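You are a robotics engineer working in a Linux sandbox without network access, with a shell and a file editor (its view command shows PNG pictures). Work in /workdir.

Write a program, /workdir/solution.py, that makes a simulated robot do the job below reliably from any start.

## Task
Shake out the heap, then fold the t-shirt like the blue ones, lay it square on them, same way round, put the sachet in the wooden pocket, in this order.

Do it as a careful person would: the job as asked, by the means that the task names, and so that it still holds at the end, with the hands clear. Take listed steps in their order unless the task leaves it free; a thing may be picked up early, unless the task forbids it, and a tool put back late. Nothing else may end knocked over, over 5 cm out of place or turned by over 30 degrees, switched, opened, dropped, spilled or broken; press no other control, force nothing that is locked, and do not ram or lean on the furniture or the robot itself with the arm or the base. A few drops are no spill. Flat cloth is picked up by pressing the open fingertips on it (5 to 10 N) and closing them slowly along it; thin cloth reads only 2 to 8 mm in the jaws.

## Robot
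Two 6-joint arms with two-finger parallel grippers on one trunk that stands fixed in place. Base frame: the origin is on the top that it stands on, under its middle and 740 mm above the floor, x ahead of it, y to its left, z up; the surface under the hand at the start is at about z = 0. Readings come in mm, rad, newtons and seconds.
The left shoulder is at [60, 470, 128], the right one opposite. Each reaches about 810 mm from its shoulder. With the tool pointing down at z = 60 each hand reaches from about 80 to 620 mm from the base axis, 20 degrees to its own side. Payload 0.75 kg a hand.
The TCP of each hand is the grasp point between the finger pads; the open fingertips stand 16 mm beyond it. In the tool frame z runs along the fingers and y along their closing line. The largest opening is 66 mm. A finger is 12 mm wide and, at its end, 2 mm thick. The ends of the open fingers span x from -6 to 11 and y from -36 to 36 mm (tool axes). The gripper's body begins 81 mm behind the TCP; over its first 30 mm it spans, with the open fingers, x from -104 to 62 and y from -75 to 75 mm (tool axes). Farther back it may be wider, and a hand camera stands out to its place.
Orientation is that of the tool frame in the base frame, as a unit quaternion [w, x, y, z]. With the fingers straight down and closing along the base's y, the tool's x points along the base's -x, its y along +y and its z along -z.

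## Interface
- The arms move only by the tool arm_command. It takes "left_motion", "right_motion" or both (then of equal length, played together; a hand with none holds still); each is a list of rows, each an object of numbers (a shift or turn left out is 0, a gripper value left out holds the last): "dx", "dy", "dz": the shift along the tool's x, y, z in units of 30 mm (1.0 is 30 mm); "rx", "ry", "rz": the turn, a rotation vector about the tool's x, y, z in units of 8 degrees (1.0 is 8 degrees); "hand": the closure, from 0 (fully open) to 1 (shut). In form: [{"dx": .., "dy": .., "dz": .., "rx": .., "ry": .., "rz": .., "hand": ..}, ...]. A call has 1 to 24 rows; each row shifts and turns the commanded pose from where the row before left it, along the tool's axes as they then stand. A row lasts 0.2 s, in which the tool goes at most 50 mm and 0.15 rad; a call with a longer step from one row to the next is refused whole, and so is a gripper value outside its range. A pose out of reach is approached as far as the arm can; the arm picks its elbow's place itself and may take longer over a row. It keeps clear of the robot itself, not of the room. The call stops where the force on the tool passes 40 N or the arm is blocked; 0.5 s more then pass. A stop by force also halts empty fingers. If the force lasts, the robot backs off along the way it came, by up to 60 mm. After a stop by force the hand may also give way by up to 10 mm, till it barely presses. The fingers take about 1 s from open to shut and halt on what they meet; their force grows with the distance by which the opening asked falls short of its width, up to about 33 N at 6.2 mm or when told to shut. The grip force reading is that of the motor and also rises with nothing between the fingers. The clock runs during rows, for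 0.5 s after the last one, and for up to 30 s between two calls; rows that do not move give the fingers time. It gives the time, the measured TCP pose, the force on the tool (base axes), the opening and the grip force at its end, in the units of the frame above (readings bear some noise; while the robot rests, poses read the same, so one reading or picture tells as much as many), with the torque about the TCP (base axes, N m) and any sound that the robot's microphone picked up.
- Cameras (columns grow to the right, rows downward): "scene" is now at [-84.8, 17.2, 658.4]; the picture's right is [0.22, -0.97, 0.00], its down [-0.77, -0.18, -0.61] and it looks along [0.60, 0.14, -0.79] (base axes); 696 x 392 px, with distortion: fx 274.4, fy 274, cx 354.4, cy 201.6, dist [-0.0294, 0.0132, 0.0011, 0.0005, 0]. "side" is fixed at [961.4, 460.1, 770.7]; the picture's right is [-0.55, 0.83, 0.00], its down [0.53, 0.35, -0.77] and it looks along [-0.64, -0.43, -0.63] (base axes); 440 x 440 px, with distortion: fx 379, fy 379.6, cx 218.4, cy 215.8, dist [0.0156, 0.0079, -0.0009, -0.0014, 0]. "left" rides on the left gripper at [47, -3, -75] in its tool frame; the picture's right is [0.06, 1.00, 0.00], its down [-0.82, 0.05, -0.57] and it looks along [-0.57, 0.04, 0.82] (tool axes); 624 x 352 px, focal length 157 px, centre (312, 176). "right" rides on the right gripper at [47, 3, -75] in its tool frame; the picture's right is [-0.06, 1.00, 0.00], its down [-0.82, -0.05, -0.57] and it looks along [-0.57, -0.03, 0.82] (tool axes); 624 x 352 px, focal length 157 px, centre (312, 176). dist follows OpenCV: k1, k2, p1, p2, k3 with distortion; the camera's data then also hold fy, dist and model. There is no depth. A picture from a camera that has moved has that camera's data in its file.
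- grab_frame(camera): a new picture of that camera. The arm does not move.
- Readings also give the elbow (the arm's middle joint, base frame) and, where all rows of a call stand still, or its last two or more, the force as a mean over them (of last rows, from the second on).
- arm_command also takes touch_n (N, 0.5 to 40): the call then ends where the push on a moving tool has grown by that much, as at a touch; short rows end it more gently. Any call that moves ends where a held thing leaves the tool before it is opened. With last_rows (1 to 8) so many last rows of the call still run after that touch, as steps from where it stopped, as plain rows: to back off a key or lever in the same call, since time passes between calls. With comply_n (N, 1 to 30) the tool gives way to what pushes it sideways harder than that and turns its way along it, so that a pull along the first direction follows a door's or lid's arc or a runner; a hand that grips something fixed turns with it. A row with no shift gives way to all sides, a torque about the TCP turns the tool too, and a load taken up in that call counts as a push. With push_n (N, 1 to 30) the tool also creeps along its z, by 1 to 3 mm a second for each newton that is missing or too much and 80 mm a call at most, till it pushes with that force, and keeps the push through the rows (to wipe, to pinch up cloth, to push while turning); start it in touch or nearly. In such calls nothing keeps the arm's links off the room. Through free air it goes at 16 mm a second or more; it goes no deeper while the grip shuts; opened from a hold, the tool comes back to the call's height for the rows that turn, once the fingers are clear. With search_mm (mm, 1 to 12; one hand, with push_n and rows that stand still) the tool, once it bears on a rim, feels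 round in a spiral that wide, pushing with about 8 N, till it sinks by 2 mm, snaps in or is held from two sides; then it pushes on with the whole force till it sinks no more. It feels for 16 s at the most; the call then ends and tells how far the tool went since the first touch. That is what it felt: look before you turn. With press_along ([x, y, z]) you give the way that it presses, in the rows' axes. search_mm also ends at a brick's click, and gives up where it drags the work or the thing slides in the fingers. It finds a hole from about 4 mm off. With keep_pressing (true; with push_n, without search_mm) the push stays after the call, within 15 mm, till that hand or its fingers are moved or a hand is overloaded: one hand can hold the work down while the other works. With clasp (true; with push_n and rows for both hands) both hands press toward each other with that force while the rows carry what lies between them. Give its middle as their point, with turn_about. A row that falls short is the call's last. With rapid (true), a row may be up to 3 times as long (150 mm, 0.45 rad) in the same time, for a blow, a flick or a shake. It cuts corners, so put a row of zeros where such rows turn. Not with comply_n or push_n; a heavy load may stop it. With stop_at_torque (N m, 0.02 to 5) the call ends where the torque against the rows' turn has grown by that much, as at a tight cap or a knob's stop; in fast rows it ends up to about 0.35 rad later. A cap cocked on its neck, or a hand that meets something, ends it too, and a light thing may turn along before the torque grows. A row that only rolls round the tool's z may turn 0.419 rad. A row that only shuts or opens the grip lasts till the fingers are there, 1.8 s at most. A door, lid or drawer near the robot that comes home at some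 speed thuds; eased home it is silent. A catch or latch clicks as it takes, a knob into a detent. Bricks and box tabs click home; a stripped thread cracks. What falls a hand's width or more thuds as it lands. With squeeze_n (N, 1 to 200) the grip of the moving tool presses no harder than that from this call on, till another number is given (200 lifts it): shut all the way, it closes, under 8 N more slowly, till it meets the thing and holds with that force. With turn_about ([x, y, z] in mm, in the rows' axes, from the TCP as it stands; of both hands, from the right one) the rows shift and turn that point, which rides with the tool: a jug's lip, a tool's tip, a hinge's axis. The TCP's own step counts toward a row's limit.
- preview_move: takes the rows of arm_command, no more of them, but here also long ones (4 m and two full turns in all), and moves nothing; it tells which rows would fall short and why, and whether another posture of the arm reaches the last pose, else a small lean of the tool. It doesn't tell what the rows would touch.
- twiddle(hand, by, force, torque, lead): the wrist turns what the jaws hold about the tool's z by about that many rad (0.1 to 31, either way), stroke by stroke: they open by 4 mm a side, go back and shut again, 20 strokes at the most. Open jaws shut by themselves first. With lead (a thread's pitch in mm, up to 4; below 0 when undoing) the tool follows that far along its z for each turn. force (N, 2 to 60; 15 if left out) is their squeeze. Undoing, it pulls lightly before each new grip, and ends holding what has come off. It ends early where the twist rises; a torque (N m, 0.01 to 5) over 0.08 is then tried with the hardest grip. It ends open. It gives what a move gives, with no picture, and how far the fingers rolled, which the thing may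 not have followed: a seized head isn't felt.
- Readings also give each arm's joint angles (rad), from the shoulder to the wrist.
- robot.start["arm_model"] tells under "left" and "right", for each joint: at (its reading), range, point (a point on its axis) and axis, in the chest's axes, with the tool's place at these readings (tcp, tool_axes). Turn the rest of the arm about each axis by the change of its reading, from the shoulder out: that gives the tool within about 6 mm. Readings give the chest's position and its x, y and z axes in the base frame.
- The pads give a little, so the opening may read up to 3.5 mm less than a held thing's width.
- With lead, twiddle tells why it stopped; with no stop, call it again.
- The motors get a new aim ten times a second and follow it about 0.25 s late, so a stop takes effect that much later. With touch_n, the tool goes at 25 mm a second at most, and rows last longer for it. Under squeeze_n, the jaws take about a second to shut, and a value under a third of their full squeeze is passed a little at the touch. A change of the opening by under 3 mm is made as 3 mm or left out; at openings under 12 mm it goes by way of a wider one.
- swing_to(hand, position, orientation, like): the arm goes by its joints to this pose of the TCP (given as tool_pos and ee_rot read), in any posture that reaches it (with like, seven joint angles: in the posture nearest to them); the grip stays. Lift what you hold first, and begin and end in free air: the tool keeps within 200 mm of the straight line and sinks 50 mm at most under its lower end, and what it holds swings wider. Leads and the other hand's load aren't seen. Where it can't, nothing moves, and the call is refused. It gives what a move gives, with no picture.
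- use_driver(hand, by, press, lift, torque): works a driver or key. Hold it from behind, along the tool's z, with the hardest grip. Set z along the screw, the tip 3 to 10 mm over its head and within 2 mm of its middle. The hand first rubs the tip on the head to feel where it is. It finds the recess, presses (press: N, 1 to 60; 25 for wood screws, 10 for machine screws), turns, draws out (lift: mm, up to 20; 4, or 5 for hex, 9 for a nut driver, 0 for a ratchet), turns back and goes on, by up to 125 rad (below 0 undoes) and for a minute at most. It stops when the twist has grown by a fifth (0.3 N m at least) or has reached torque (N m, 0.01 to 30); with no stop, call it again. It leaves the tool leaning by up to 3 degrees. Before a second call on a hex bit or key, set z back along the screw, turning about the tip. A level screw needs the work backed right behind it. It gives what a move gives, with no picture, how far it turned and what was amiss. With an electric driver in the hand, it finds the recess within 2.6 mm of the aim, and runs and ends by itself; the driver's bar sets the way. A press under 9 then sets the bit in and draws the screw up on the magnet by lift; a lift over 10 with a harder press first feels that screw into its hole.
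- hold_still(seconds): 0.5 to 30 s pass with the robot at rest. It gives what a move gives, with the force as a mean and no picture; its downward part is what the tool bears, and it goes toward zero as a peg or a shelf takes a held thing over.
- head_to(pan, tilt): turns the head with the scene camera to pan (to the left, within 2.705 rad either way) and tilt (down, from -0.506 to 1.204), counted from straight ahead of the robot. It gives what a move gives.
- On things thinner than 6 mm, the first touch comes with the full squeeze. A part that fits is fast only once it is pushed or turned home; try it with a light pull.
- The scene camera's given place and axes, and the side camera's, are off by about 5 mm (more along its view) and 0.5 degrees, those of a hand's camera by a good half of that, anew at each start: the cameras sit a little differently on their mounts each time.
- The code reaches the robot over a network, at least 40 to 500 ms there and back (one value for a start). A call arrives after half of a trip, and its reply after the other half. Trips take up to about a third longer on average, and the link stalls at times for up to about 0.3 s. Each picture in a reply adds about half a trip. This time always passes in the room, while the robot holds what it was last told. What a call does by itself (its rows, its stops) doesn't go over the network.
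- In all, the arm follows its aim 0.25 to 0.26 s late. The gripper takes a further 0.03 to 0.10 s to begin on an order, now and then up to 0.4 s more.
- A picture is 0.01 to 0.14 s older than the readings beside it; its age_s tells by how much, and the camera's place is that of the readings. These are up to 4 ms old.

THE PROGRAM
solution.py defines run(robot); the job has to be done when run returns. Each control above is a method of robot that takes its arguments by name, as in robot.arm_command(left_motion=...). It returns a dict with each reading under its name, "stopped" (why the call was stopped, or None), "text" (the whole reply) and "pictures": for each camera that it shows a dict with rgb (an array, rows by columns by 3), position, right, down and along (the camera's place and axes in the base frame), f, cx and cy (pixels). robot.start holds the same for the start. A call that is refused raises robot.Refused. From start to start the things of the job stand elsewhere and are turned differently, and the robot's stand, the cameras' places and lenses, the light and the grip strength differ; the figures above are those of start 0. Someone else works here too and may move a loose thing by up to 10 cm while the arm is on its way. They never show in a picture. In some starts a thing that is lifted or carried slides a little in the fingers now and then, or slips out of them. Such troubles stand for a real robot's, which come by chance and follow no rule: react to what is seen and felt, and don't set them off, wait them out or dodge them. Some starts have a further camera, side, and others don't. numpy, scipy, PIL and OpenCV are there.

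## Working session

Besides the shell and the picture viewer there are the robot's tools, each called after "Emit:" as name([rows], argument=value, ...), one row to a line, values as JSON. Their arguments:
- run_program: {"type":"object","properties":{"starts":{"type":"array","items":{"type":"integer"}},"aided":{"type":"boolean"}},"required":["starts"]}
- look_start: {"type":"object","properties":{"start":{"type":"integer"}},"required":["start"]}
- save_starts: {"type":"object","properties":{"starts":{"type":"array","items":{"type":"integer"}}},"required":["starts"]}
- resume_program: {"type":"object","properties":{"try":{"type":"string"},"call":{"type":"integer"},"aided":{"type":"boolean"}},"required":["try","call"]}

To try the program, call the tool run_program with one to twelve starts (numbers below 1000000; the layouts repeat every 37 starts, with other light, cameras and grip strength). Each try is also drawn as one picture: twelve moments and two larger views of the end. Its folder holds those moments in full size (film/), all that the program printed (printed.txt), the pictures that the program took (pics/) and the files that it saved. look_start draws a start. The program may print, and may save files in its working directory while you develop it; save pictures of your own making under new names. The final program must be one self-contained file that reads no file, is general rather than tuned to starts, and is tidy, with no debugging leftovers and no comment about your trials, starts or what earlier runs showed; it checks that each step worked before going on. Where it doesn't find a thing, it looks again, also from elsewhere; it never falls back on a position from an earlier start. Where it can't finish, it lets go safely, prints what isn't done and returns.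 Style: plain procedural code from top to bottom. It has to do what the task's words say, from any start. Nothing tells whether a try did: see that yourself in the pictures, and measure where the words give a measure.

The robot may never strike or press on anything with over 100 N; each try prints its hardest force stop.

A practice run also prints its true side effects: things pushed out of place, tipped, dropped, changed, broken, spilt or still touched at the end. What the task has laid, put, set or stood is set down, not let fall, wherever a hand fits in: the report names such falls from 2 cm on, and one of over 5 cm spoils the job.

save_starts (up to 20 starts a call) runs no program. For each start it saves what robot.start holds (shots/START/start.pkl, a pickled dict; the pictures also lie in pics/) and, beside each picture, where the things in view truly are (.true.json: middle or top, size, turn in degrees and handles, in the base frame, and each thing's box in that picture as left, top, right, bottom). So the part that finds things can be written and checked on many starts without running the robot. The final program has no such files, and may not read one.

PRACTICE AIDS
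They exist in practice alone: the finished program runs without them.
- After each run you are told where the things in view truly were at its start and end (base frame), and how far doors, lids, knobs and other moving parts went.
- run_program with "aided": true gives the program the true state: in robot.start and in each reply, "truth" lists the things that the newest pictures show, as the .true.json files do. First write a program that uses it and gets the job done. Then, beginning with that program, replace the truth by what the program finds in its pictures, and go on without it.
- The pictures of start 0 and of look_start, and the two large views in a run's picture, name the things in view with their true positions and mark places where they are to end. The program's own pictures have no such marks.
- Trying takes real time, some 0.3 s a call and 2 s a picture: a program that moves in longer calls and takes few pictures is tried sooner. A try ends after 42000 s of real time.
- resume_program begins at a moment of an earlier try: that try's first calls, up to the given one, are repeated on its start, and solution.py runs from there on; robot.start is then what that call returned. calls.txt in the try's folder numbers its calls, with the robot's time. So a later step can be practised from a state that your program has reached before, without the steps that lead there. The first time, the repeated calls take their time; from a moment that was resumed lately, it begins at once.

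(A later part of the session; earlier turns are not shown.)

View /workdir/view/m.png

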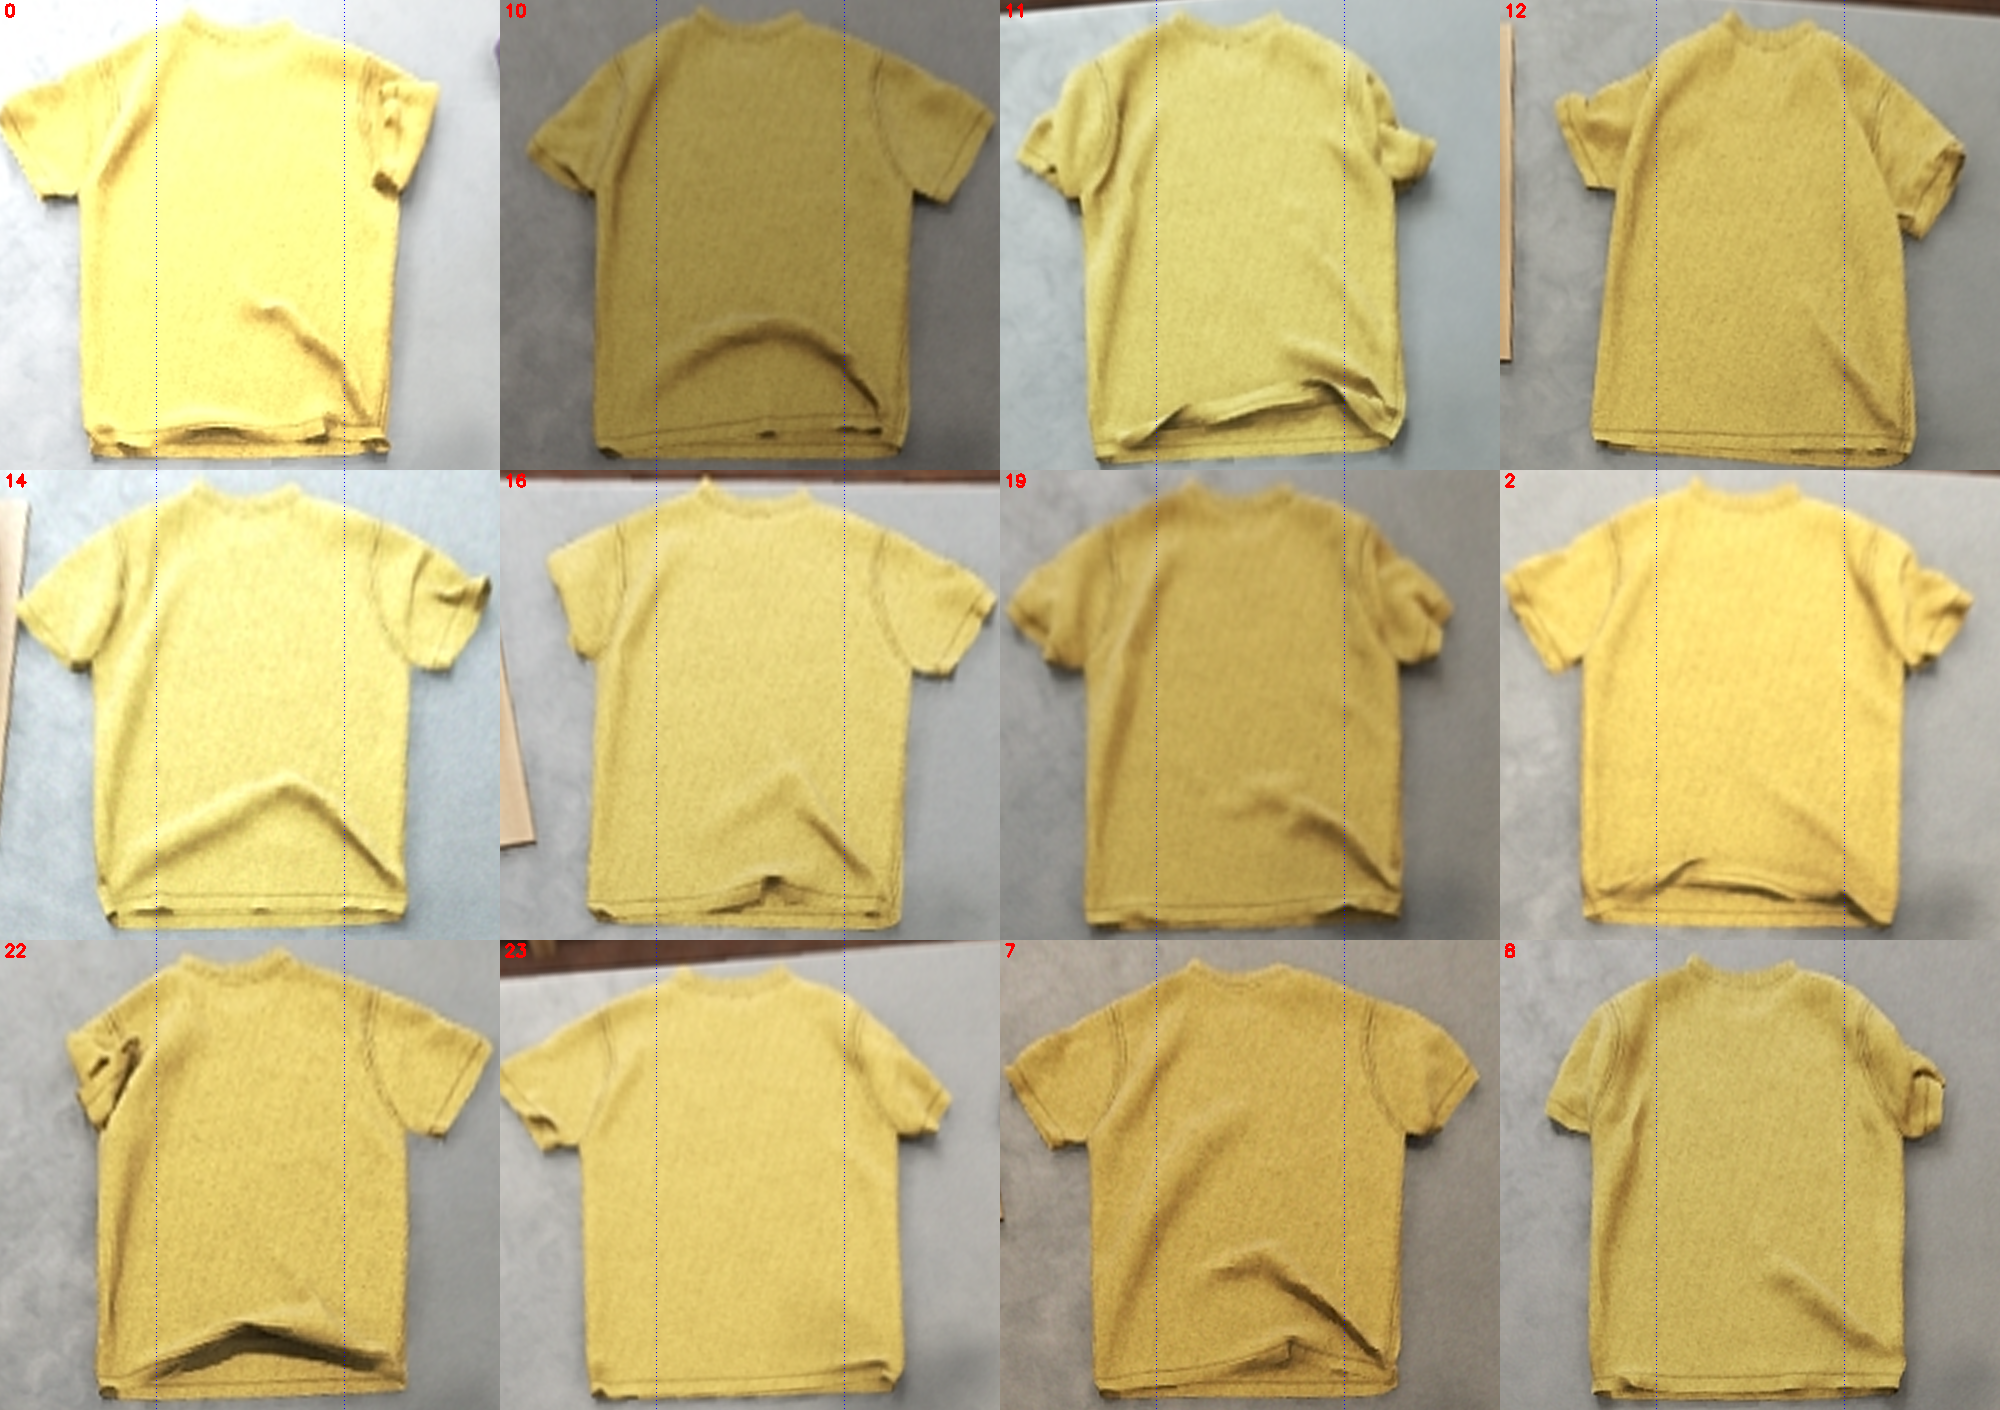

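```bash
cd /workdir; wc -l src/*.py; cat build.sh; cat src/a_head.py
```

```text
  327 src/a_head.py
  393 src/b_vision.py
  710 src/c_steps.py
   59 src/x_exp.py
   46 src/z_dev.py
    6 src/z_var.py
 1541 total
#!/bin/bash
# build.sh dev|final [extra files]
cd /workdir/src
if [ "$1" = final ]; then cat a_head.py b_vision.py c_steps.py | grep -v '  #dev$' > /workdir/solution.py
else shift; cat a_head.py b_vision.py c_steps.py z_dev.py z_var.py "$@" > /workdir/solution.py; fi
python3 -m py_compile /workdir/solution.py && wc -l /workdir/solution.py && date
"""Shake out a t-shirt, fold it, lay it on its pile and put the sachet in the wooden pocket.

Both hands spread the heap, take the shirt by its hem, shake it and lay it out front down. They fold in its sides and
fold the hem onto the shoulders. Only one arm reaches the pile, so the board under it is slid nearer while both hands
turn the folded shirt over onto the pile, and is then slid back. The sachet comes last.

Lengths are in mm and headings in degrees. A frame is (x, y, heading) on the table; in it, u runs along the heading
and v to its left. A hand's place is that of its fingertips. A step that fails raises RuntimeError with the reason.
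"""
from contextlib import suppress

import cv2
import numpy as np
from numpy.linalg import norm
from scipy import ndimage, optimize
from scipy.spatial.transform import Rotation

HANDS = ('left', 'right')
SIDE = {'left': 1, 'right': -1}
SHOULDER = {'left': np.array([60., 470., 128.]), 'right': np.array([60., -470., 128.])}
UPPER_ARM, FOREARM, WRIST_TO_TIP, TCP_TO_TIP = 305.9, 300., 216., 16.
FULL_OPENING = 66.
FAST = 95.                                  # mm a row, in free air

SHIRT_WIDTH = 316.
PILE = np.array([229., 189.])
PILE_TOP = 50.
BOARD = np.array([340., 230.])
BOARD_TOP, POCKET_FLOOR = 6., 8.
BOARD_MIDDLE, PILE_MIDDLE = 129., 177.      # how far these lie beyond the middle of the pocket

HEM_GRIP = 17., 17., 45.                    # grips on corners: how far in from the end and the side, and how slanting
SHOULDER_GRIP = 31., 19., 40.
PACKET_GRIP = 26., 22., 40.
SHOULDER_PITCH, SHOULDER_ARC, SHOULDER_LAND = 14., 110., 20.
PACKET_PITCH = 30.
LAY_PITCH, LAY_HEIGHT, LAY_SWEEP = 26., 22., 20.      # the hands as they set it on the pile
FLAT_HANG, CUFF_LINE, CUFF_SHIFT, LENIENT = True, 82., 10., False

CELL = 2.                                   # the grid on which the table is seen from above
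ORIGIN = np.array([-100., -700.])
GRID = np.stack(np.meshgrid(np.arange(-100, 880, CELL), np.arange(-700, 700, CELL)), -1)

S = {}                                      # the robot, its newest readings, its orders and what it has learnt


# Geometry

def vec(*values):
    return np.array(values, float)


def unit(v):
    return v / max(norm(v), 1e-9)


def perp(v):
    return vec(-v[1], v[0])


def along(degrees):
    return vec(np.cos(np.radians(degrees)), np.sin(np.radians(degrees)))


def heading(v):
    return float(np.degrees(np.arctan2(v[1], v[0])))


def on_level(xy, z):
    xy = np.asarray(xy, float)[..., :2]
    return np.concatenate([xy, np.full(xy.shape[:-1] + (1,), float(z))], -1)


def place(points, frame):
    """Points given in a frame, on the table."""
    points = np.asarray(points, float)
    return frame[:2] + points[..., :1] * along(frame[2]) + points[..., 1:2] * perp(along(frame[2]))


def to_frame(points, frame):
    return (points[..., :2] - frame[:2]) @ np.column_stack([along(frame[2]), perp(along(frame[2]))])


def spot(frame, hand, u, v):
    """The point u along a frame and v out to this hand's side of it."""
    return place((u, v * SIDE[hand]), frame)


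def outward(frame, hand):
    return perp(along(frame[2])) * SIDE[hand]


def rotation(vector):
    return Rotation.from_rotvec(vector).as_matrix()


def turn_from(a, b):
    return Rotation.from_matrix(a.T @ b).as_rotvec()


def blend(a, b, share):
    return a @ rotation(share * turn_from(a, b))


def tipped(R, toward, degrees):
    """The orientation R with its fingers swung toward a heading."""
    return rotation(on_level(perp(along(toward)), 0) * -np.radians(degrees)) @ R


def facing(head, tilt=0.):
    """A hand whose fingers close across that heading and lean that far toward it."""
    return tipped(np.column_stack([on_level(-along(head), 0), on_level(perp(along(head)), 0), (0, 0, -1)]), head, tilt)


# What the arms reach

def bearing(hand, p):
    return heading(p[:2] - SHOULDER[hand][:2])


def distance(hand, p):
    return norm(p[..., :2] - SHOULDER[hand][:2], axis=-1)


def joints(hand, p, R):
    """The joint angles with the elbow up, or None if the arm is too short."""
    wrist = p - WRIST_TO_TIP * R[:, 2] - SHOULDER[hand]
    bend = (wrist @ wrist - UPPER_ARM ** 2 - FOREARM ** 2) / (2 * UPPER_ARM * FOREARM)
    if abs(bend) > 1:
        return None
    pan, elbow = np.arctan2(wrist[1], wrist[0]), np.arccos(bend)
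    lean = np.arctan2(norm(wrist[:2]), wrist[2]) - np.arctan2(FOREARM * np.sin(elbow), UPPER_ARM + FOREARM * bend)
    M = (rotation((0, 0, pan)) @ rotation((0, lean + elbow, 0))).T @ R
    return vec(pan, lean - 0.197, elbow + 0.197, np.arctan2(M[1, 2], M[0, 2]), np.arccos(np.clip(M[2, 2], -1, 1)),
               np.arctan2(M[2, 1], -M[2, 0]))


def reaches(hand, p, R):
    q = joints(hand, p, R)
    return q is not None and (q[1:] > (-1.7, 0.72, -2.8, 0.15, -2.95)).all() \
        and (q[1:] < (1.17, 2.9, 2.8, 2.12, 2.95)).all()


def leaning(hand, points, head, wish=0, pitch=(0, 0), most=56):
    """A hand with that heading, tilted as nearly as wished as lets it reach all the points."""
    for tilt in sorted(range(0, most + 1, 2), key=lambda tilt: max(tilt - wish, 3 * (wish - tilt))):
        R = tipped(facing(head, tilt), *pitch)
        if all(reaches(hand, p, R) for p in points):
            break
    else: log('   no reach', hand, np.round(points))  #dev
    return R


def laying(hand, frame, yaw, tilt, pitch):
    """A hand that holds a near corner of cloth which lies along the frame."""
    return tipped(facing(frame[2] - (90 + yaw) * SIDE[hand], tilt), frame[2] - yaw * SIDE[hand], pitch)


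def point(xy, z, R, closed=None, pace=None):
    """A waypoint; without a closure the fingers stay as they are."""
    return on_level(xy, z), R, closed, pace


def way(hand, xy, z, R, closed=None, pace=None):
    """A waypoint, tilted away from the shoulder or even drawn toward it if the arm needs that."""
    outwards = bearing(hand, xy)
    poses = ((on_level(xy[:2] - nearer * along(outwards), z), tipped(R, outwards, tilt))
             for nearer in range(0, 60, 6) for tilt in range(0, 80, 2))
    return *next((pose for pose in poses if reaches(hand, *pose)), (on_level(xy, z), R)), closed, pace


def aloft(hand, xy, z, tilt):
    """A waypoint with the hand pointing away from its shoulder."""
    return point(xy, z, leaning(hand, [on_level(xy, z)], bearing(hand, xy), tilt, most=88))


def raised(hand, z, pace=None):
    p, R = S['aim'][hand]
    return way(hand, p, max(p[2], z), R, None, pace)


def parked(hand, x=200, y=420):
    return point((x, y * SIDE[hand]), 265, facing(-25 * SIDE[hand], 20), None, FAST)


# Moving

def measured(hand):
    w, x, y, z = S['reading'][hand + '_ee_rot']
    R = Rotation.from_quat([x, y, z, w]).as_matrix()
    return S['reading'][hand + '_tool_pos'] + TCP_TO_TIP * R[:, 2], R


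def aim(hand):
    return S['aim'][hand][0]


def lag(hand):
    """Where the soft arm has got to, less where it was sent."""
    return measured(hand)[0] - aim(hand)


def force(hand):
    return vec(*S['reading'][hand + '_force'])


def opening(hand):
    return S['reading'][hand + '_gripper_width']


def holds(hand):
    return S['closed'][hand] == 1 and opening(hand) > 0.7


def closure(mm):
    return float(np.clip(1 - mm / FULL_OPENING, 0, 1))


def rows_for(hand, path):
    """The rows that lead a hand through a list of (place, orientation, closure), and whether they are rapid."""
    rows, rapid = [], False
    for p, R, closed in path:
        p0, R0 = S['aim'][hand]
        shift, turn = R0.T @ (p - p0 - TCP_TO_TIP * (R - R0)[:, 2]), turn_from(R0, R)
        rapid = rapid or norm(shift) > 49.5 or norm(turn) > 0.148
        values = *shift / 30, *np.degrees(turn) / 8, closed
        rows.append(dict(zip(('dx', 'dy', 'dz', 'rx', 'ry', 'rz', 'hand'), map(float, values))))
        S['aim'][hand], S['closed'][hand] = (p, R), closed
    return rows, rapid


def play(paths):
    """Play the hands' paths together; gives the reason if they were cut short."""
    count = max(map(len, paths.values()))
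    for first in range(0, count, 24):
        call = {}
        for hand, path in paths.items():
            call[hand + '_motion'], rapid = rows_for(hand, (path + path[-1:] * count)[first:min(first + 24, count)])
            if rapid:
                call['rapid'] = True
            if S['told'][hand] != S['squeeze']:
                call['squeeze_n'] = S['told'][hand] = S['squeeze']
        S['reading'] = S['robot'].arm_command(**call)
        short = [line for line in S['reading']['text'].splitlines() if 'out of reach' in line]
        if S['reading']['stopped'] or short:
            S['aim'].update({hand: measured(hand) for hand in paths})
            log('   STOPPED', S['reading']['time_s'], S['reading']['stopped'], short)  #dev
            return S['reading']['stopped'] or short[0]
    return None


def wrist_turn(hand, a, b):
    """The turn from waypoint a to b, the long way round where the short one passes the wrist's stop."""
    turn, qa, qb = turn_from(a[1], b[1]), joints(hand, *a[:2]), joints(hand, *b[:2])
    if qa is not None and qb is not None and abs(turn[2]) > 1 and abs(qb[5] - qa[5] - turn[2]) > 4:
        return turn * (1 - 2 * np.pi / norm(turn))
    return turn


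def route(ways, pace=45., spin=0.14):
    """Cut equally long lists of waypoints into rows, so that the hands pass them together."""
    now = {hand: (*S['aim'][hand], S['closed'][hand]) for hand in ways}
    paths = {hand: [] for hand in ways}
    for leg in zip(*ways.values()):
        step = min(goal[3] or pace for goal in leg)
        goals = {hand: (p, R, now[hand][2] if closed is None else closed) for hand, (p, R, closed, _) in zip(ways, leg)}
        [log('   unreachable?', h, np.round(g[0]), joints(h, *g[:2])) for h, g in goals.items() if not reaches(h, *g[:2])]  #dev
        turns = {hand: wrist_turn(hand, now[hand], goals[hand]) for hand in ways}
        count = int(np.ceil(max(1, *(norm(goals[hand][0] - now[hand][0]) / step for hand in ways),
                                *(norm(turn) / spin / max(1, step / 50) for turn in turns.values()))))
        for hand, (p, _, closed) in goals.items():
            p0, R0, _ = now[hand]
            paths[hand] += [(p0 + (p - p0) * k, R0 @ rotation(turns[hand] * k), closed)
                            for k in np.arange(1, count + 1) / count]
        now = goals
    return paths


def insist(trouble):
    if trouble:
        raise RuntimeError(trouble)


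def go(ways, pace=45., spin=0.14):
    insist(play(route(ways, pace, spin)))


def carry(ways, pace=45.):
    """Move hands that hold something, and check that they still do."""
    go(ways, pace)
    insist(not all(map(holds, ways)) and 'a hand lost what it held')


def set_fingers(hands, closed, rows=1):
    play({hand: [(*S['aim'][hand], k) for k in np.linspace(S['closed'][hand], closed, rows + 1)[1:]] for hand in hands})


def park(hands, *where):
    """Take open hands up and out of the picture."""
    for _ in range(3):
        if not play(route({hand: [raised(hand, 150, FAST), parked(hand, *where)] for hand in hands})):
            return


def let_go(hands, width=24, sweep=None, stay_near=False):
    """Open the fingers, draw them out of the cloth by sweep, and park."""
    first, ways = {}, {}
    for hand in hands:
        p, R = S['aim'][hand]
        first[hand] = [(p, R, closure(max(14, opening(hand) + 8) if sweep else width))]
        q = p[:2] + (sweep[hand] if sweep else 0)
        ways[hand] = [way(hand, q, p[2] + 8, R, closure(width), 14), way(hand, q, p[2] + 45, R, None, 30)]
        if not stay_near:
            ways[hand] += [way(hand, q - 25 * along(bearing(hand, q)), max(125, p[2] + 60), R, None, FAST),
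                           parked(hand)]
    if play({hand: first[hand] + rest for hand, rest in route(ways).items()}):
        park(hands)


def shake(times):
    paths = {}
    for hand in HANDS:
        p, R = S['aim'][hand]
        paths[hand] = ([(p - (0, 0, 80), R, 1.)] * 2 + [(p, R, 1.)] * 2) * times
    insist(play(paths))
```

```bash
cd /workdir; cat src/b_vision.py
```

```text
# Pictures, seen from above

def picture(camera):
    return S['robot'].grab_frame(camera=camera)['pictures'][camera]


def project(cam, points):
    d = points - cam['position']
    depth = d @ cam['along']
    x, y = d @ cam['right'] / depth, d @ cam['down'] / depth
    k1, k2, p1, p2, k3 = cam.get('dist', [0] * 5)
    r2 = x * x + y * y
    gain = 1 + r2 * (k1 + r2 * (k2 + r2 * k3))
    u = cam['cx'] + cam['f'] * (x * gain + 2 * p1 * x * y + p2 * (r2 + 2 * x * x))
    v = cam['cy'] + cam.get('fy', cam['f']) * (y * gain + p1 * (r2 + 2 * y * y) + 2 * p2 * x * y)
    return np.where((depth > 0.3 * norm(d, axis=-1))[..., None], np.stack([u, v], -1), -9).astype(np.float32)


def plan_view(cam, z):
    rgb = cv2.GaussianBlur(cam['rgb'].astype(np.float32), (0, 0), 0.6)
    return cv2.remap(rgb, project(cam, on_level(GRID, z)), None, cv2.INTER_LINEAR)


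def table_grey(cam):
    """The colour that this picture gives the grey table."""
    if 'grey' not in cam:
        rgb = plan_view(cam, 0)[(np.abs(GRID[..., 0] - 300) < 220) & (np.abs(GRID[..., 1]) < 520)]
        rgb = rgb[(rgb.min(1) > 45) & (rgb.max(1) < 1.35 * rgb.min(1))]
        enough = len(rgb) > 200
        cam['grey'] = np.median(rgb[rgb[:, 1] >= np.percentile(rgb[:, 1], 35)], 0) if enough else vec(150, 150, 145)
    return cam['grey']


def sort_colours(cam, rgb):
    level = np.log(rgb / table_grey(cam) + 0.02)
    rg, gb, light = level[..., 0] - level[..., 1], level[..., 1] - level[..., 2], np.exp(level.max(-1))
    return {'yellow': (light > 0.16) & (gb > 0.24) & (gb > 2.15 * rg),
            'red': (light > 0.16) & (rg > 0.42) & (gb < 1.2 * rg),
            'purple': (light > 0.16) & (rg > 0.05) & (gb < -0.07) & (rg - gb > 0.17),
            'wood': (light > 0.3) & (rg > 0.07) & (gb > 0.08) & (gb <= 2.15 * rg),
            'blue': (light > 0.3) & (rg < -0.075) & (rg + gb < -0.17),
            'grey': (light > 0.33) & (np.abs(rg + 0.01) < 0.1) & (np.abs(gb) < 0.17),
            'seen': ~grown(light <= 0.03, 4)}


def colours(cam, z):
    """A mask on the grid for each colour, for things at the height z."""
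    return sort_colours(cam, plan_view(cam, z))


def hand_picture(hand):
    """A picture from a hand's camera with its own fingers blacked out."""
    cam = picture(hand)
    row, column = np.indices(cam['rgb'].shape[:2])
    between = np.abs(column - cam['cx']) < 0.77 * opening(hand) - 9 + 0.25 * (row - 143)
    cam['rgb'] = np.maximum(cam['rgb'], 1) * ((row < 134) | (between & (row < 260)))[..., None]
    return cam


# Masks on the grid

def cells(points):
    return (points[..., :2] - ORIGIN) / CELL


def sample(image, points):
    c = cells(points)
    return ndimage.map_coordinates(image.astype(np.float32), [c[..., 1], c[..., 0]], order=1)


def disc(mm):
    return cv2.getStructuringElement(cv2.MORPH_ELLIPSE, (2 * round(mm / CELL) + 1,) * 2)


def grown(mask, mm):
    return cv2.dilate(mask.astype(np.uint8), disc(mm)) > 0


def bridged(mask, mm):
    return cv2.morphologyEx(mask.astype(np.uint8), cv2.MORPH_CLOSE, disc(mm)) > 0


def solid_part(mask, mm):
    return cv2.morphologyEx(mask.astype(np.uint8), cv2.MORPH_OPEN, disc(mm)) > 0


def around(xy, mm):
    return norm(GRID - xy[:2], axis=-1) < mm


def clearance(mask):
    """The distance from the mask, below zero inside it."""
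    outside, inside = ndimage.distance_transform_edt(~mask), ndimage.distance_transform_edt(mask)
    return (outside - inside + np.where(mask, 0.5, -0.5)) * CELL


def blob(mask, least_area, bridge=3):
    """The largest patch of the mask, or None if it is too small."""
    labels, count = ndimage.label(solid_part(bridged(mask, bridge), 4))
    sizes = np.bincount(labels.ravel())[1:]
    if count == 0 or sizes.max() * CELL ** 2 < least_area:
        return None
    return ndimage.binary_fill_holes(labels == 1 + sizes.argmax())


def outline(mask, step=3.):
    """Evenly spaced points round the mask, anticlockwise."""
    contour = max(cv2.findContours(mask.astype(np.uint8), cv2.RETR_EXTERNAL, cv2.CHAIN_APPROX_NONE)[0], key=len)
    ring = contour[:, 0] * CELL + ORIGIN
    if cv2.contourArea(ring.astype(np.float32), True) < 0:
        ring = ring[::-1]
    ring = ndimage.gaussian_filter1d(ring, 1.2, axis=0, mode='wrap')
    ring = np.vstack([ring, ring[:1]])
    walked = np.r_[0, np.cumsum(norm(np.diff(ring, axis=0), axis=1))]
    return np.column_stack([np.interp(np.arange(0, walked[-1], step), walked, ring[:, k]) for k in (0, 1)])


def free_edge(mask, hidden, gap=7):
    """The points of an outline that do not border on what may hide more of the thing."""
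    edge = outline(mask)
    return edge[sample(grown(hidden, gap), edge) < 0.5]


# Finding the table, the board, the pile and the sachet

def prism(corners, bottom, top):
    return np.array([(u, s * v, z) for u, v in corners for s in (-1, 1) for z in (bottom, top)], float)


def fit_solid(cam, edge, z, solid, guesses, spread=3.):
    """The frame in which a convex solid, as the camera draws it on level z, has that edge; and the error."""
    eye = cam['position']

    def misfit(frame):
        drawn = eye[:2] + (place(solid, frame) - eye[:2]) * (z - eye[2]) / (solid[:, 2:] - eye[2])
        hull = drawn[cv2.convexHull(drawn.astype(np.float32), returnPoints=False)[:, 0]]
        sides = np.roll(hull, -1, 0) - hull
        normals = np.c_[sides[:, 1], -sides[:, 0]] / norm(sides, axis=1)[:, None]
        return (edge @ normals.T - (hull * normals).sum(1)).max(1)

    fits = [optimize.least_squares(misfit, guess, loss='cauchy', f_scale=spread, max_nfev=30) for guess in guesses]
    best = min(fits, key=lambda fit: fit.cost)
    return best.x, np.median(np.abs(best.fun))


def find_table(cam):
    c = colours(cam, 0)
    arms = (GRID[..., 0] < 240) & (np.abs(GRID[..., 1]) > 380)
    top = bridged((c['grey'] | c['yellow']) & ~arms, 4)
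    main = blob(solid_part(top, 20), 100000)
    if main is None:
        return None
    pile = blob(c['blue'] & grown(main, 260), 15000)
    if pile is not None:
        main |= grown(pile, 110) & solid_part(top, 10) & (GRID[..., 0] < GRID[main][:, 0].max())
    hull = cv2.convexHull(cells(GRID[main]).round().astype(np.int32))
    return cv2.fillConvexPoly(np.zeros(main.shape, np.uint8), hull, 1) > 0


def find_board(cam, near=None, top='blue'):
    """The board's frame: the middle of its pocket and the heading from there to the pile, whose top has that colour."""
    c = colours(cam, 4)
    wood = c['wood'] & c['seen'] & grown(S['table'], 6)
    if near is None:
        pile = blob(c[top] & grown(S['table'], 60), 15000)
        wood = None if pile is None else blob(wood & around(GRID[pile].mean(0), 300), 3500, 5)
        if wood is None:
            return None
        pocket = GRID[np.unravel_index(clearance(wood).argmin(), wood.shape)]
        near = vec(*pocket, heading(GRID[pile].mean(0) - pocket))
    else:
        wood = blob(wood & around(place((70, 0), near), 290), 3000, 5)
        if wood is None:
            return None
    edge = free_edge(wood, solid_part(c['blue'] | c['yellow'] | c['purple'], 5) | ~c['seen'])
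    edge = edge[sample(grown(solid_part(c['grey'], 3), 10), edge) > 0.5]
    if len(edge) < 40:
        return None
    solid = prism([(BOARD_MIDDLE + s * BOARD[0] / 2, BOARD[1] / 2) for s in (-1, 1)], 0, BOARD_TOP)
    board, error = fit_solid(cam, edge, 4, solid, [near + (0, 0, turn) for turn in (-15, 0, 15)], 2.)
    return board if error < 3 and abs(board[2] - near[2]) < 40 else None


def match_board(cam, near, side):
    """The frame close to near in which the board's edges, at the pocket and on one side, part wood from table."""
    rgb = cv2.GaussianBlur(cam['rgb'].astype(np.float32), (0, 0), 1.)
    warmth = np.log((rgb[..., 0] + 6) / (rgb[..., 2] + 6))
    seen = cv2.erode((cam['rgb'].max(-1) > 0).astype(np.uint8), np.ones((7, 7)))
    end = [(BOARD_MIDDLE - BOARD[0] / 2, s * v, -1, 0) for s in (-1, 1) for v in range(72, 112, 4)]
    flank = [(u, side * BOARD[1] / 2, 0, side) for u in range(-36, 64, 5)]
    marks, normals = np.hsplit(np.array(end + flank, float), 2)
    level = np.where(((to_frame(cam['position'], near) - marks) * normals).sum(1) > 0, 1., BOARD_TOP)
    shifts = np.stack(np.meshgrid(*[np.arange(-30, 31, 1.5)] * 2), -1).reshape(-1, 2)
    best = (-np.inf,)
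    for turn in np.arange(-7.5, 8, 1.5):
        step, visible = 0, 1
        for depth in (-4.5, -1.5, 1.5, 4.5):
            points = shifts[:, None] + place(marks + depth * normals, near + (0, 0, turn))
            pixels = project(cam, np.dstack([points, np.broadcast_to(level, points.shape[:2])]))
            step = step - np.sign(depth) * cv2.remap(warmth, pixels, None, cv2.INTER_LINEAR) / 2
            visible = visible * cv2.remap(seen, pixels, None, cv2.INTER_NEAREST)
        votes = np.tanh(step / 0.35) * visible
        score = votes.sum(1) - 0.002 * (shifts ** 2).sum(1) - 0.02 * turn ** 2
        i = score.argmax()
        if score[i] > best[0]:
            best = score[i], near + (*shifts[i], turn), min(votes[i, :len(end)].sum(), votes[i, len(end):].sum())
    return best[1] if best[2] > 3.5 else None


def find_pile(cam, board):
    """The pile's frame: its middle and the heading from its collars to its far end."""
    usual = vec(*place((PILE_MIDDLE, -2), board), board[2])
    c = colours(cam, 42)
    blue = blob(c['blue'] & around(usual, 230), 25000)
    if blue is None:
        return None
    solid = prism([(110, 78), (100, 89), (-88, 90), (-112, 48)], 40, 43)
    pile, error = fit_solid(cam, free_edge(blue, ~c['seen']), 42, solid, [usual])
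    return pile if error < 4 and norm(pile[:2] - usual[:2]) > 20 else usual


def find_sachet(cam, room):
    c = colours(cam, 11)
    patch = blob(c['purple'] & c['seen'] & room, 700, 9)
    edge = [] if patch is None else free_edge(patch, ~c['seen'], 3)
    if len(edge) < 25:
        return None
    guesses = [vec(*GRID[patch].mean(0), turn) for turn in (0, 45, 90, 135)]
    sachet, error = fit_solid(cam, edge, 11, prism([(-31, 20), (31, 20)], 4, 19), guesses)
    return sachet if error < 4 else None


# Finding and measuring the shirt

def find_shirt(cam, z=4):
    c = colours(cam, z)
    yellow = c['yellow'] & grown(S['table'], 10)
    return blob(yellow | (c['red'] & ~c['wood'] & grown(yellow, 8) & S['table']), 8000)


def shows_print(cam, shirt):
    return (solid_part(colours(cam, 6)['red'], 2) & ~grown(~shirt, 8)).sum() * CELL ** 2 > 250


def far_ends(cam, shirt):
    """The two ends of the heap, the left one first; lengths along the line of sight are partly its height."""
    edge = outline(shirt, 4.)
    sight = unit(edge.mean(0) - cam['position'][:2])
    d = edge[:, None] - edge
    length = np.hypot(0.8 * d @ sight, d @ perp(sight)) * (d[..., 1] > 0.7 * np.abs(d[..., 0]))
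    return edge[list(np.unravel_index(length.argmax(), length.shape))]


def corners(edge, arm=11):
    back, ahead = np.roll(edge, arm, 0) - edge, np.roll(edge, -arm, 0) - edge
    angle = np.degrees(np.arctan2(ahead[:, 0] * back[:, 1] - ahead[:, 1] * back[:, 0], (ahead * back).sum(1))) % 360
    return np.flatnonzero((angle == ndimage.minimum_filter1d(angle, arm, mode='wrap')) & (angle < 140))


def find_hem(shirt):
    """The misfit and the two corners of what looks most like the hem; the shirt lies left of the way between them."""
    edge = outline(shirt)
    found, best, steps = corners(edge), (np.inf, None), np.arange(5, 45)
    for i in found:
        for j in found:
            width, count = norm(edge[j] - edge[i]), (j - i) % len(edge)
            if not 215 < width < 350 or 3 * count > 1.45 * width:
                continue
            across = unit(edge[j] - edge[i])
            bow = np.abs((np.roll(edge, -i, 0)[:count] - edge[i]) @ perp(across)).mean()
            lean = sum(np.abs((edge[(k + sign * steps) % len(edge)] - edge[k]) @ across).mean()
                       for k, sign in ((i, -1), (j, 1)))
            misfit = abs(width - SHIRT_WIDTH + 4) / 20 + bow / 5 + lean / 16
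            if misfit < best[0]:
                best = misfit, edge[[i, j]]
    return best


def half_outline(shirt, frame, hand):
    """The outline in a frame, with v counted toward this hand's side."""
    return to_frame(outline(shirt, 2.), frame) * (1, SIDE[hand])


def reach_at(edge, u):
    """How far out such an outline goes at u."""
    return edge[np.abs(edge[:, 0] - u) < 5, 1].max(initial=0)


def side_line(edge, first, last):
    """Offset and slope of the outer edge between two values of u."""
    us = np.arange(first, last, 8.)
    vs = np.array([reach_at(edge, u) for u in us])
    return optimize.least_squares(lambda line: line[0] + line[1] * us - vs, [np.median(vs), 0], loss='soft_l1',
                                  f_scale=2., x_scale=[1, 0.01]).x


def centred(shirt, frame, first, last):
    """The frame moved onto the line midway between the shirt's sides, and the width there."""
    left, right = (side_line(half_outline(shirt, frame, hand), first, last) for hand in HANDS)
    offset, slope = (left - right) / 2
    width = (left + right) @ (1, (first + last) / 2)
    return vec(*place((0, offset), frame), frame[2] + np.degrees(np.arctan(slope))), width


def ends_at(shirt, frame, v, within):
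    """Where the shirt begins and ends along the frame, in a band about v."""
    inside = to_frame(GRID[shirt], frame)
    us = inside[np.abs(inside[:, 1] - v) < within, 0]
    insist(len(us) == 0 and 'the t-shirt has left its place')
    return us.min(), us.max()


def flat_frame(shirt, hem):
    """The frame at the middle of the hem if the shirt lies flat and straight before the robot, else None."""
    frame = vec(*hem.mean(0), heading(perp(hem[1] - hem[0])))
    for _ in range(2):
        frame, width = centred(shirt, frame, 25, 215)
    body = [(u, v) for u in range(15, 400, 6) for v in range(-140, 141, 7) if u < 400 - 0.4 * max(abs(v) - 55, 0)]
    covered = sample(shirt, place(body, frame)).mean()
    log('   frame', np.round(frame, 1), 'width', round(width), 'cover', round(float(covered), 3))  #dev
    in_reach = 70 < frame[0] < 200 and abs(frame[1]) < 160 and abs(frame[2]) < 20
    return frame if covered > 0.93 and 285 < width < 335 and in_reach else None


def edge_along(c, p, out, span):
    """How far from p the yellow ends on the line along out, or None."""
    steps = np.arange(-span, span, 1.)
    line = p + steps[:, None] * out
    yellow, seen = (np.mean([sample(c[name], line + k * perp(out)) for k in (-4, 0, 4)], 0)
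                    for name in ('yellow', 'seen'))
    score = np.cumsum((yellow - 0.5) * seen)
    i = score.argmax()
    return steps[i] if score[i] > 1.5 and score[i] - score[-1] > 1.5 else None


def match_shirt(hand, c, shirt, target):
    """Learn by how much this hand's camera puts the shirt, around target, off the scene camera's."""
    def window(image, middle, size):
        i, j = cells(middle).round().astype(int)
        return np.pad(image.astype(np.float32), size)[j:j + 2 * size + 1, i:i + 2 * size + 1]

    def squares(size):
        k = (np.arange(-size, size + 1, dtype=np.float32) * CELL) ** 2
        return k[:, None] + k

    size, leeway, expected = 55, 14, target + S['offset'][hand]
    weight = window(c['seen'], expected, size) * np.exp(-squares(size) / 5000)
    yellow = window(c['yellow'], expected, size)
    miss = cv2.matchTemplate(window(shirt, target, size + leeway), weight * (1 - 2 * yellow), cv2.TM_CCORR)
    miss += (weight * yellow).sum()
    row, column = np.unravel_index((miss + 0.12 * squares(leeway)).argmin(), miss.shape)
    log('   match', hand, S['offset'][hand] - vec(column - leeway, row - leeway) * CELL, 'miss', round(float(miss[row, column] / weight.sum()), 3))  #dev
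    insist(miss[row, column] > 0.15 * weight.sum() and 'the t-shirt is not where it was seen')
    S['offset'][hand] = S['offset'][hand] - vec(column - leeway, row - leeway) * CELL
    S['offsets'][hand].append(S['offset'][hand])


def scene_error():
    """What both hands agree on in their offsets is the scene camera's own error."""
    return np.mean([np.mean(S['offsets'][hand] or [vec(0, 0)], 0) for hand in HANDS], 0)


# Looking for things

def search(name, find):
    """The scene picture and what find makes of it; the head and the empty arms move until it shows the thing."""
    for view, arms in (((0, 1.0), None), ((0.4, 0.9), None), ((-0.4, 0.9), None), ((0, 0.85), (330, 560)),
                       ((0.4, 1.1), None), ((-0.4, 1.1), (260, 300))):
        if arms:
            park(HANDS, *arms)
        if view != S['view']:
            S['view'], S['reading'] = view, S['robot'].head_to(pan=view[0], tilt=view[1])
        cam = picture('scene')
        found = find(cam)
        if found is not None:
            return cam, found
        log('   not found', name, view)  #dev
    raise RuntimeError(f'the {name} is not to be seen')


def look_at_shirt():
    return search('t-shirt', find_shirt)[1]


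def look_at_board():
    def find(cam):
        boards = (find_board(cam, near, top) for near, top in ((S['board'], 'blue'), (None, 'blue'), (None, 'yellow')))
        return next((board for board in boards if board is not None), None)

    S['board'] = search('board', find)[1]
    return S['board']
```

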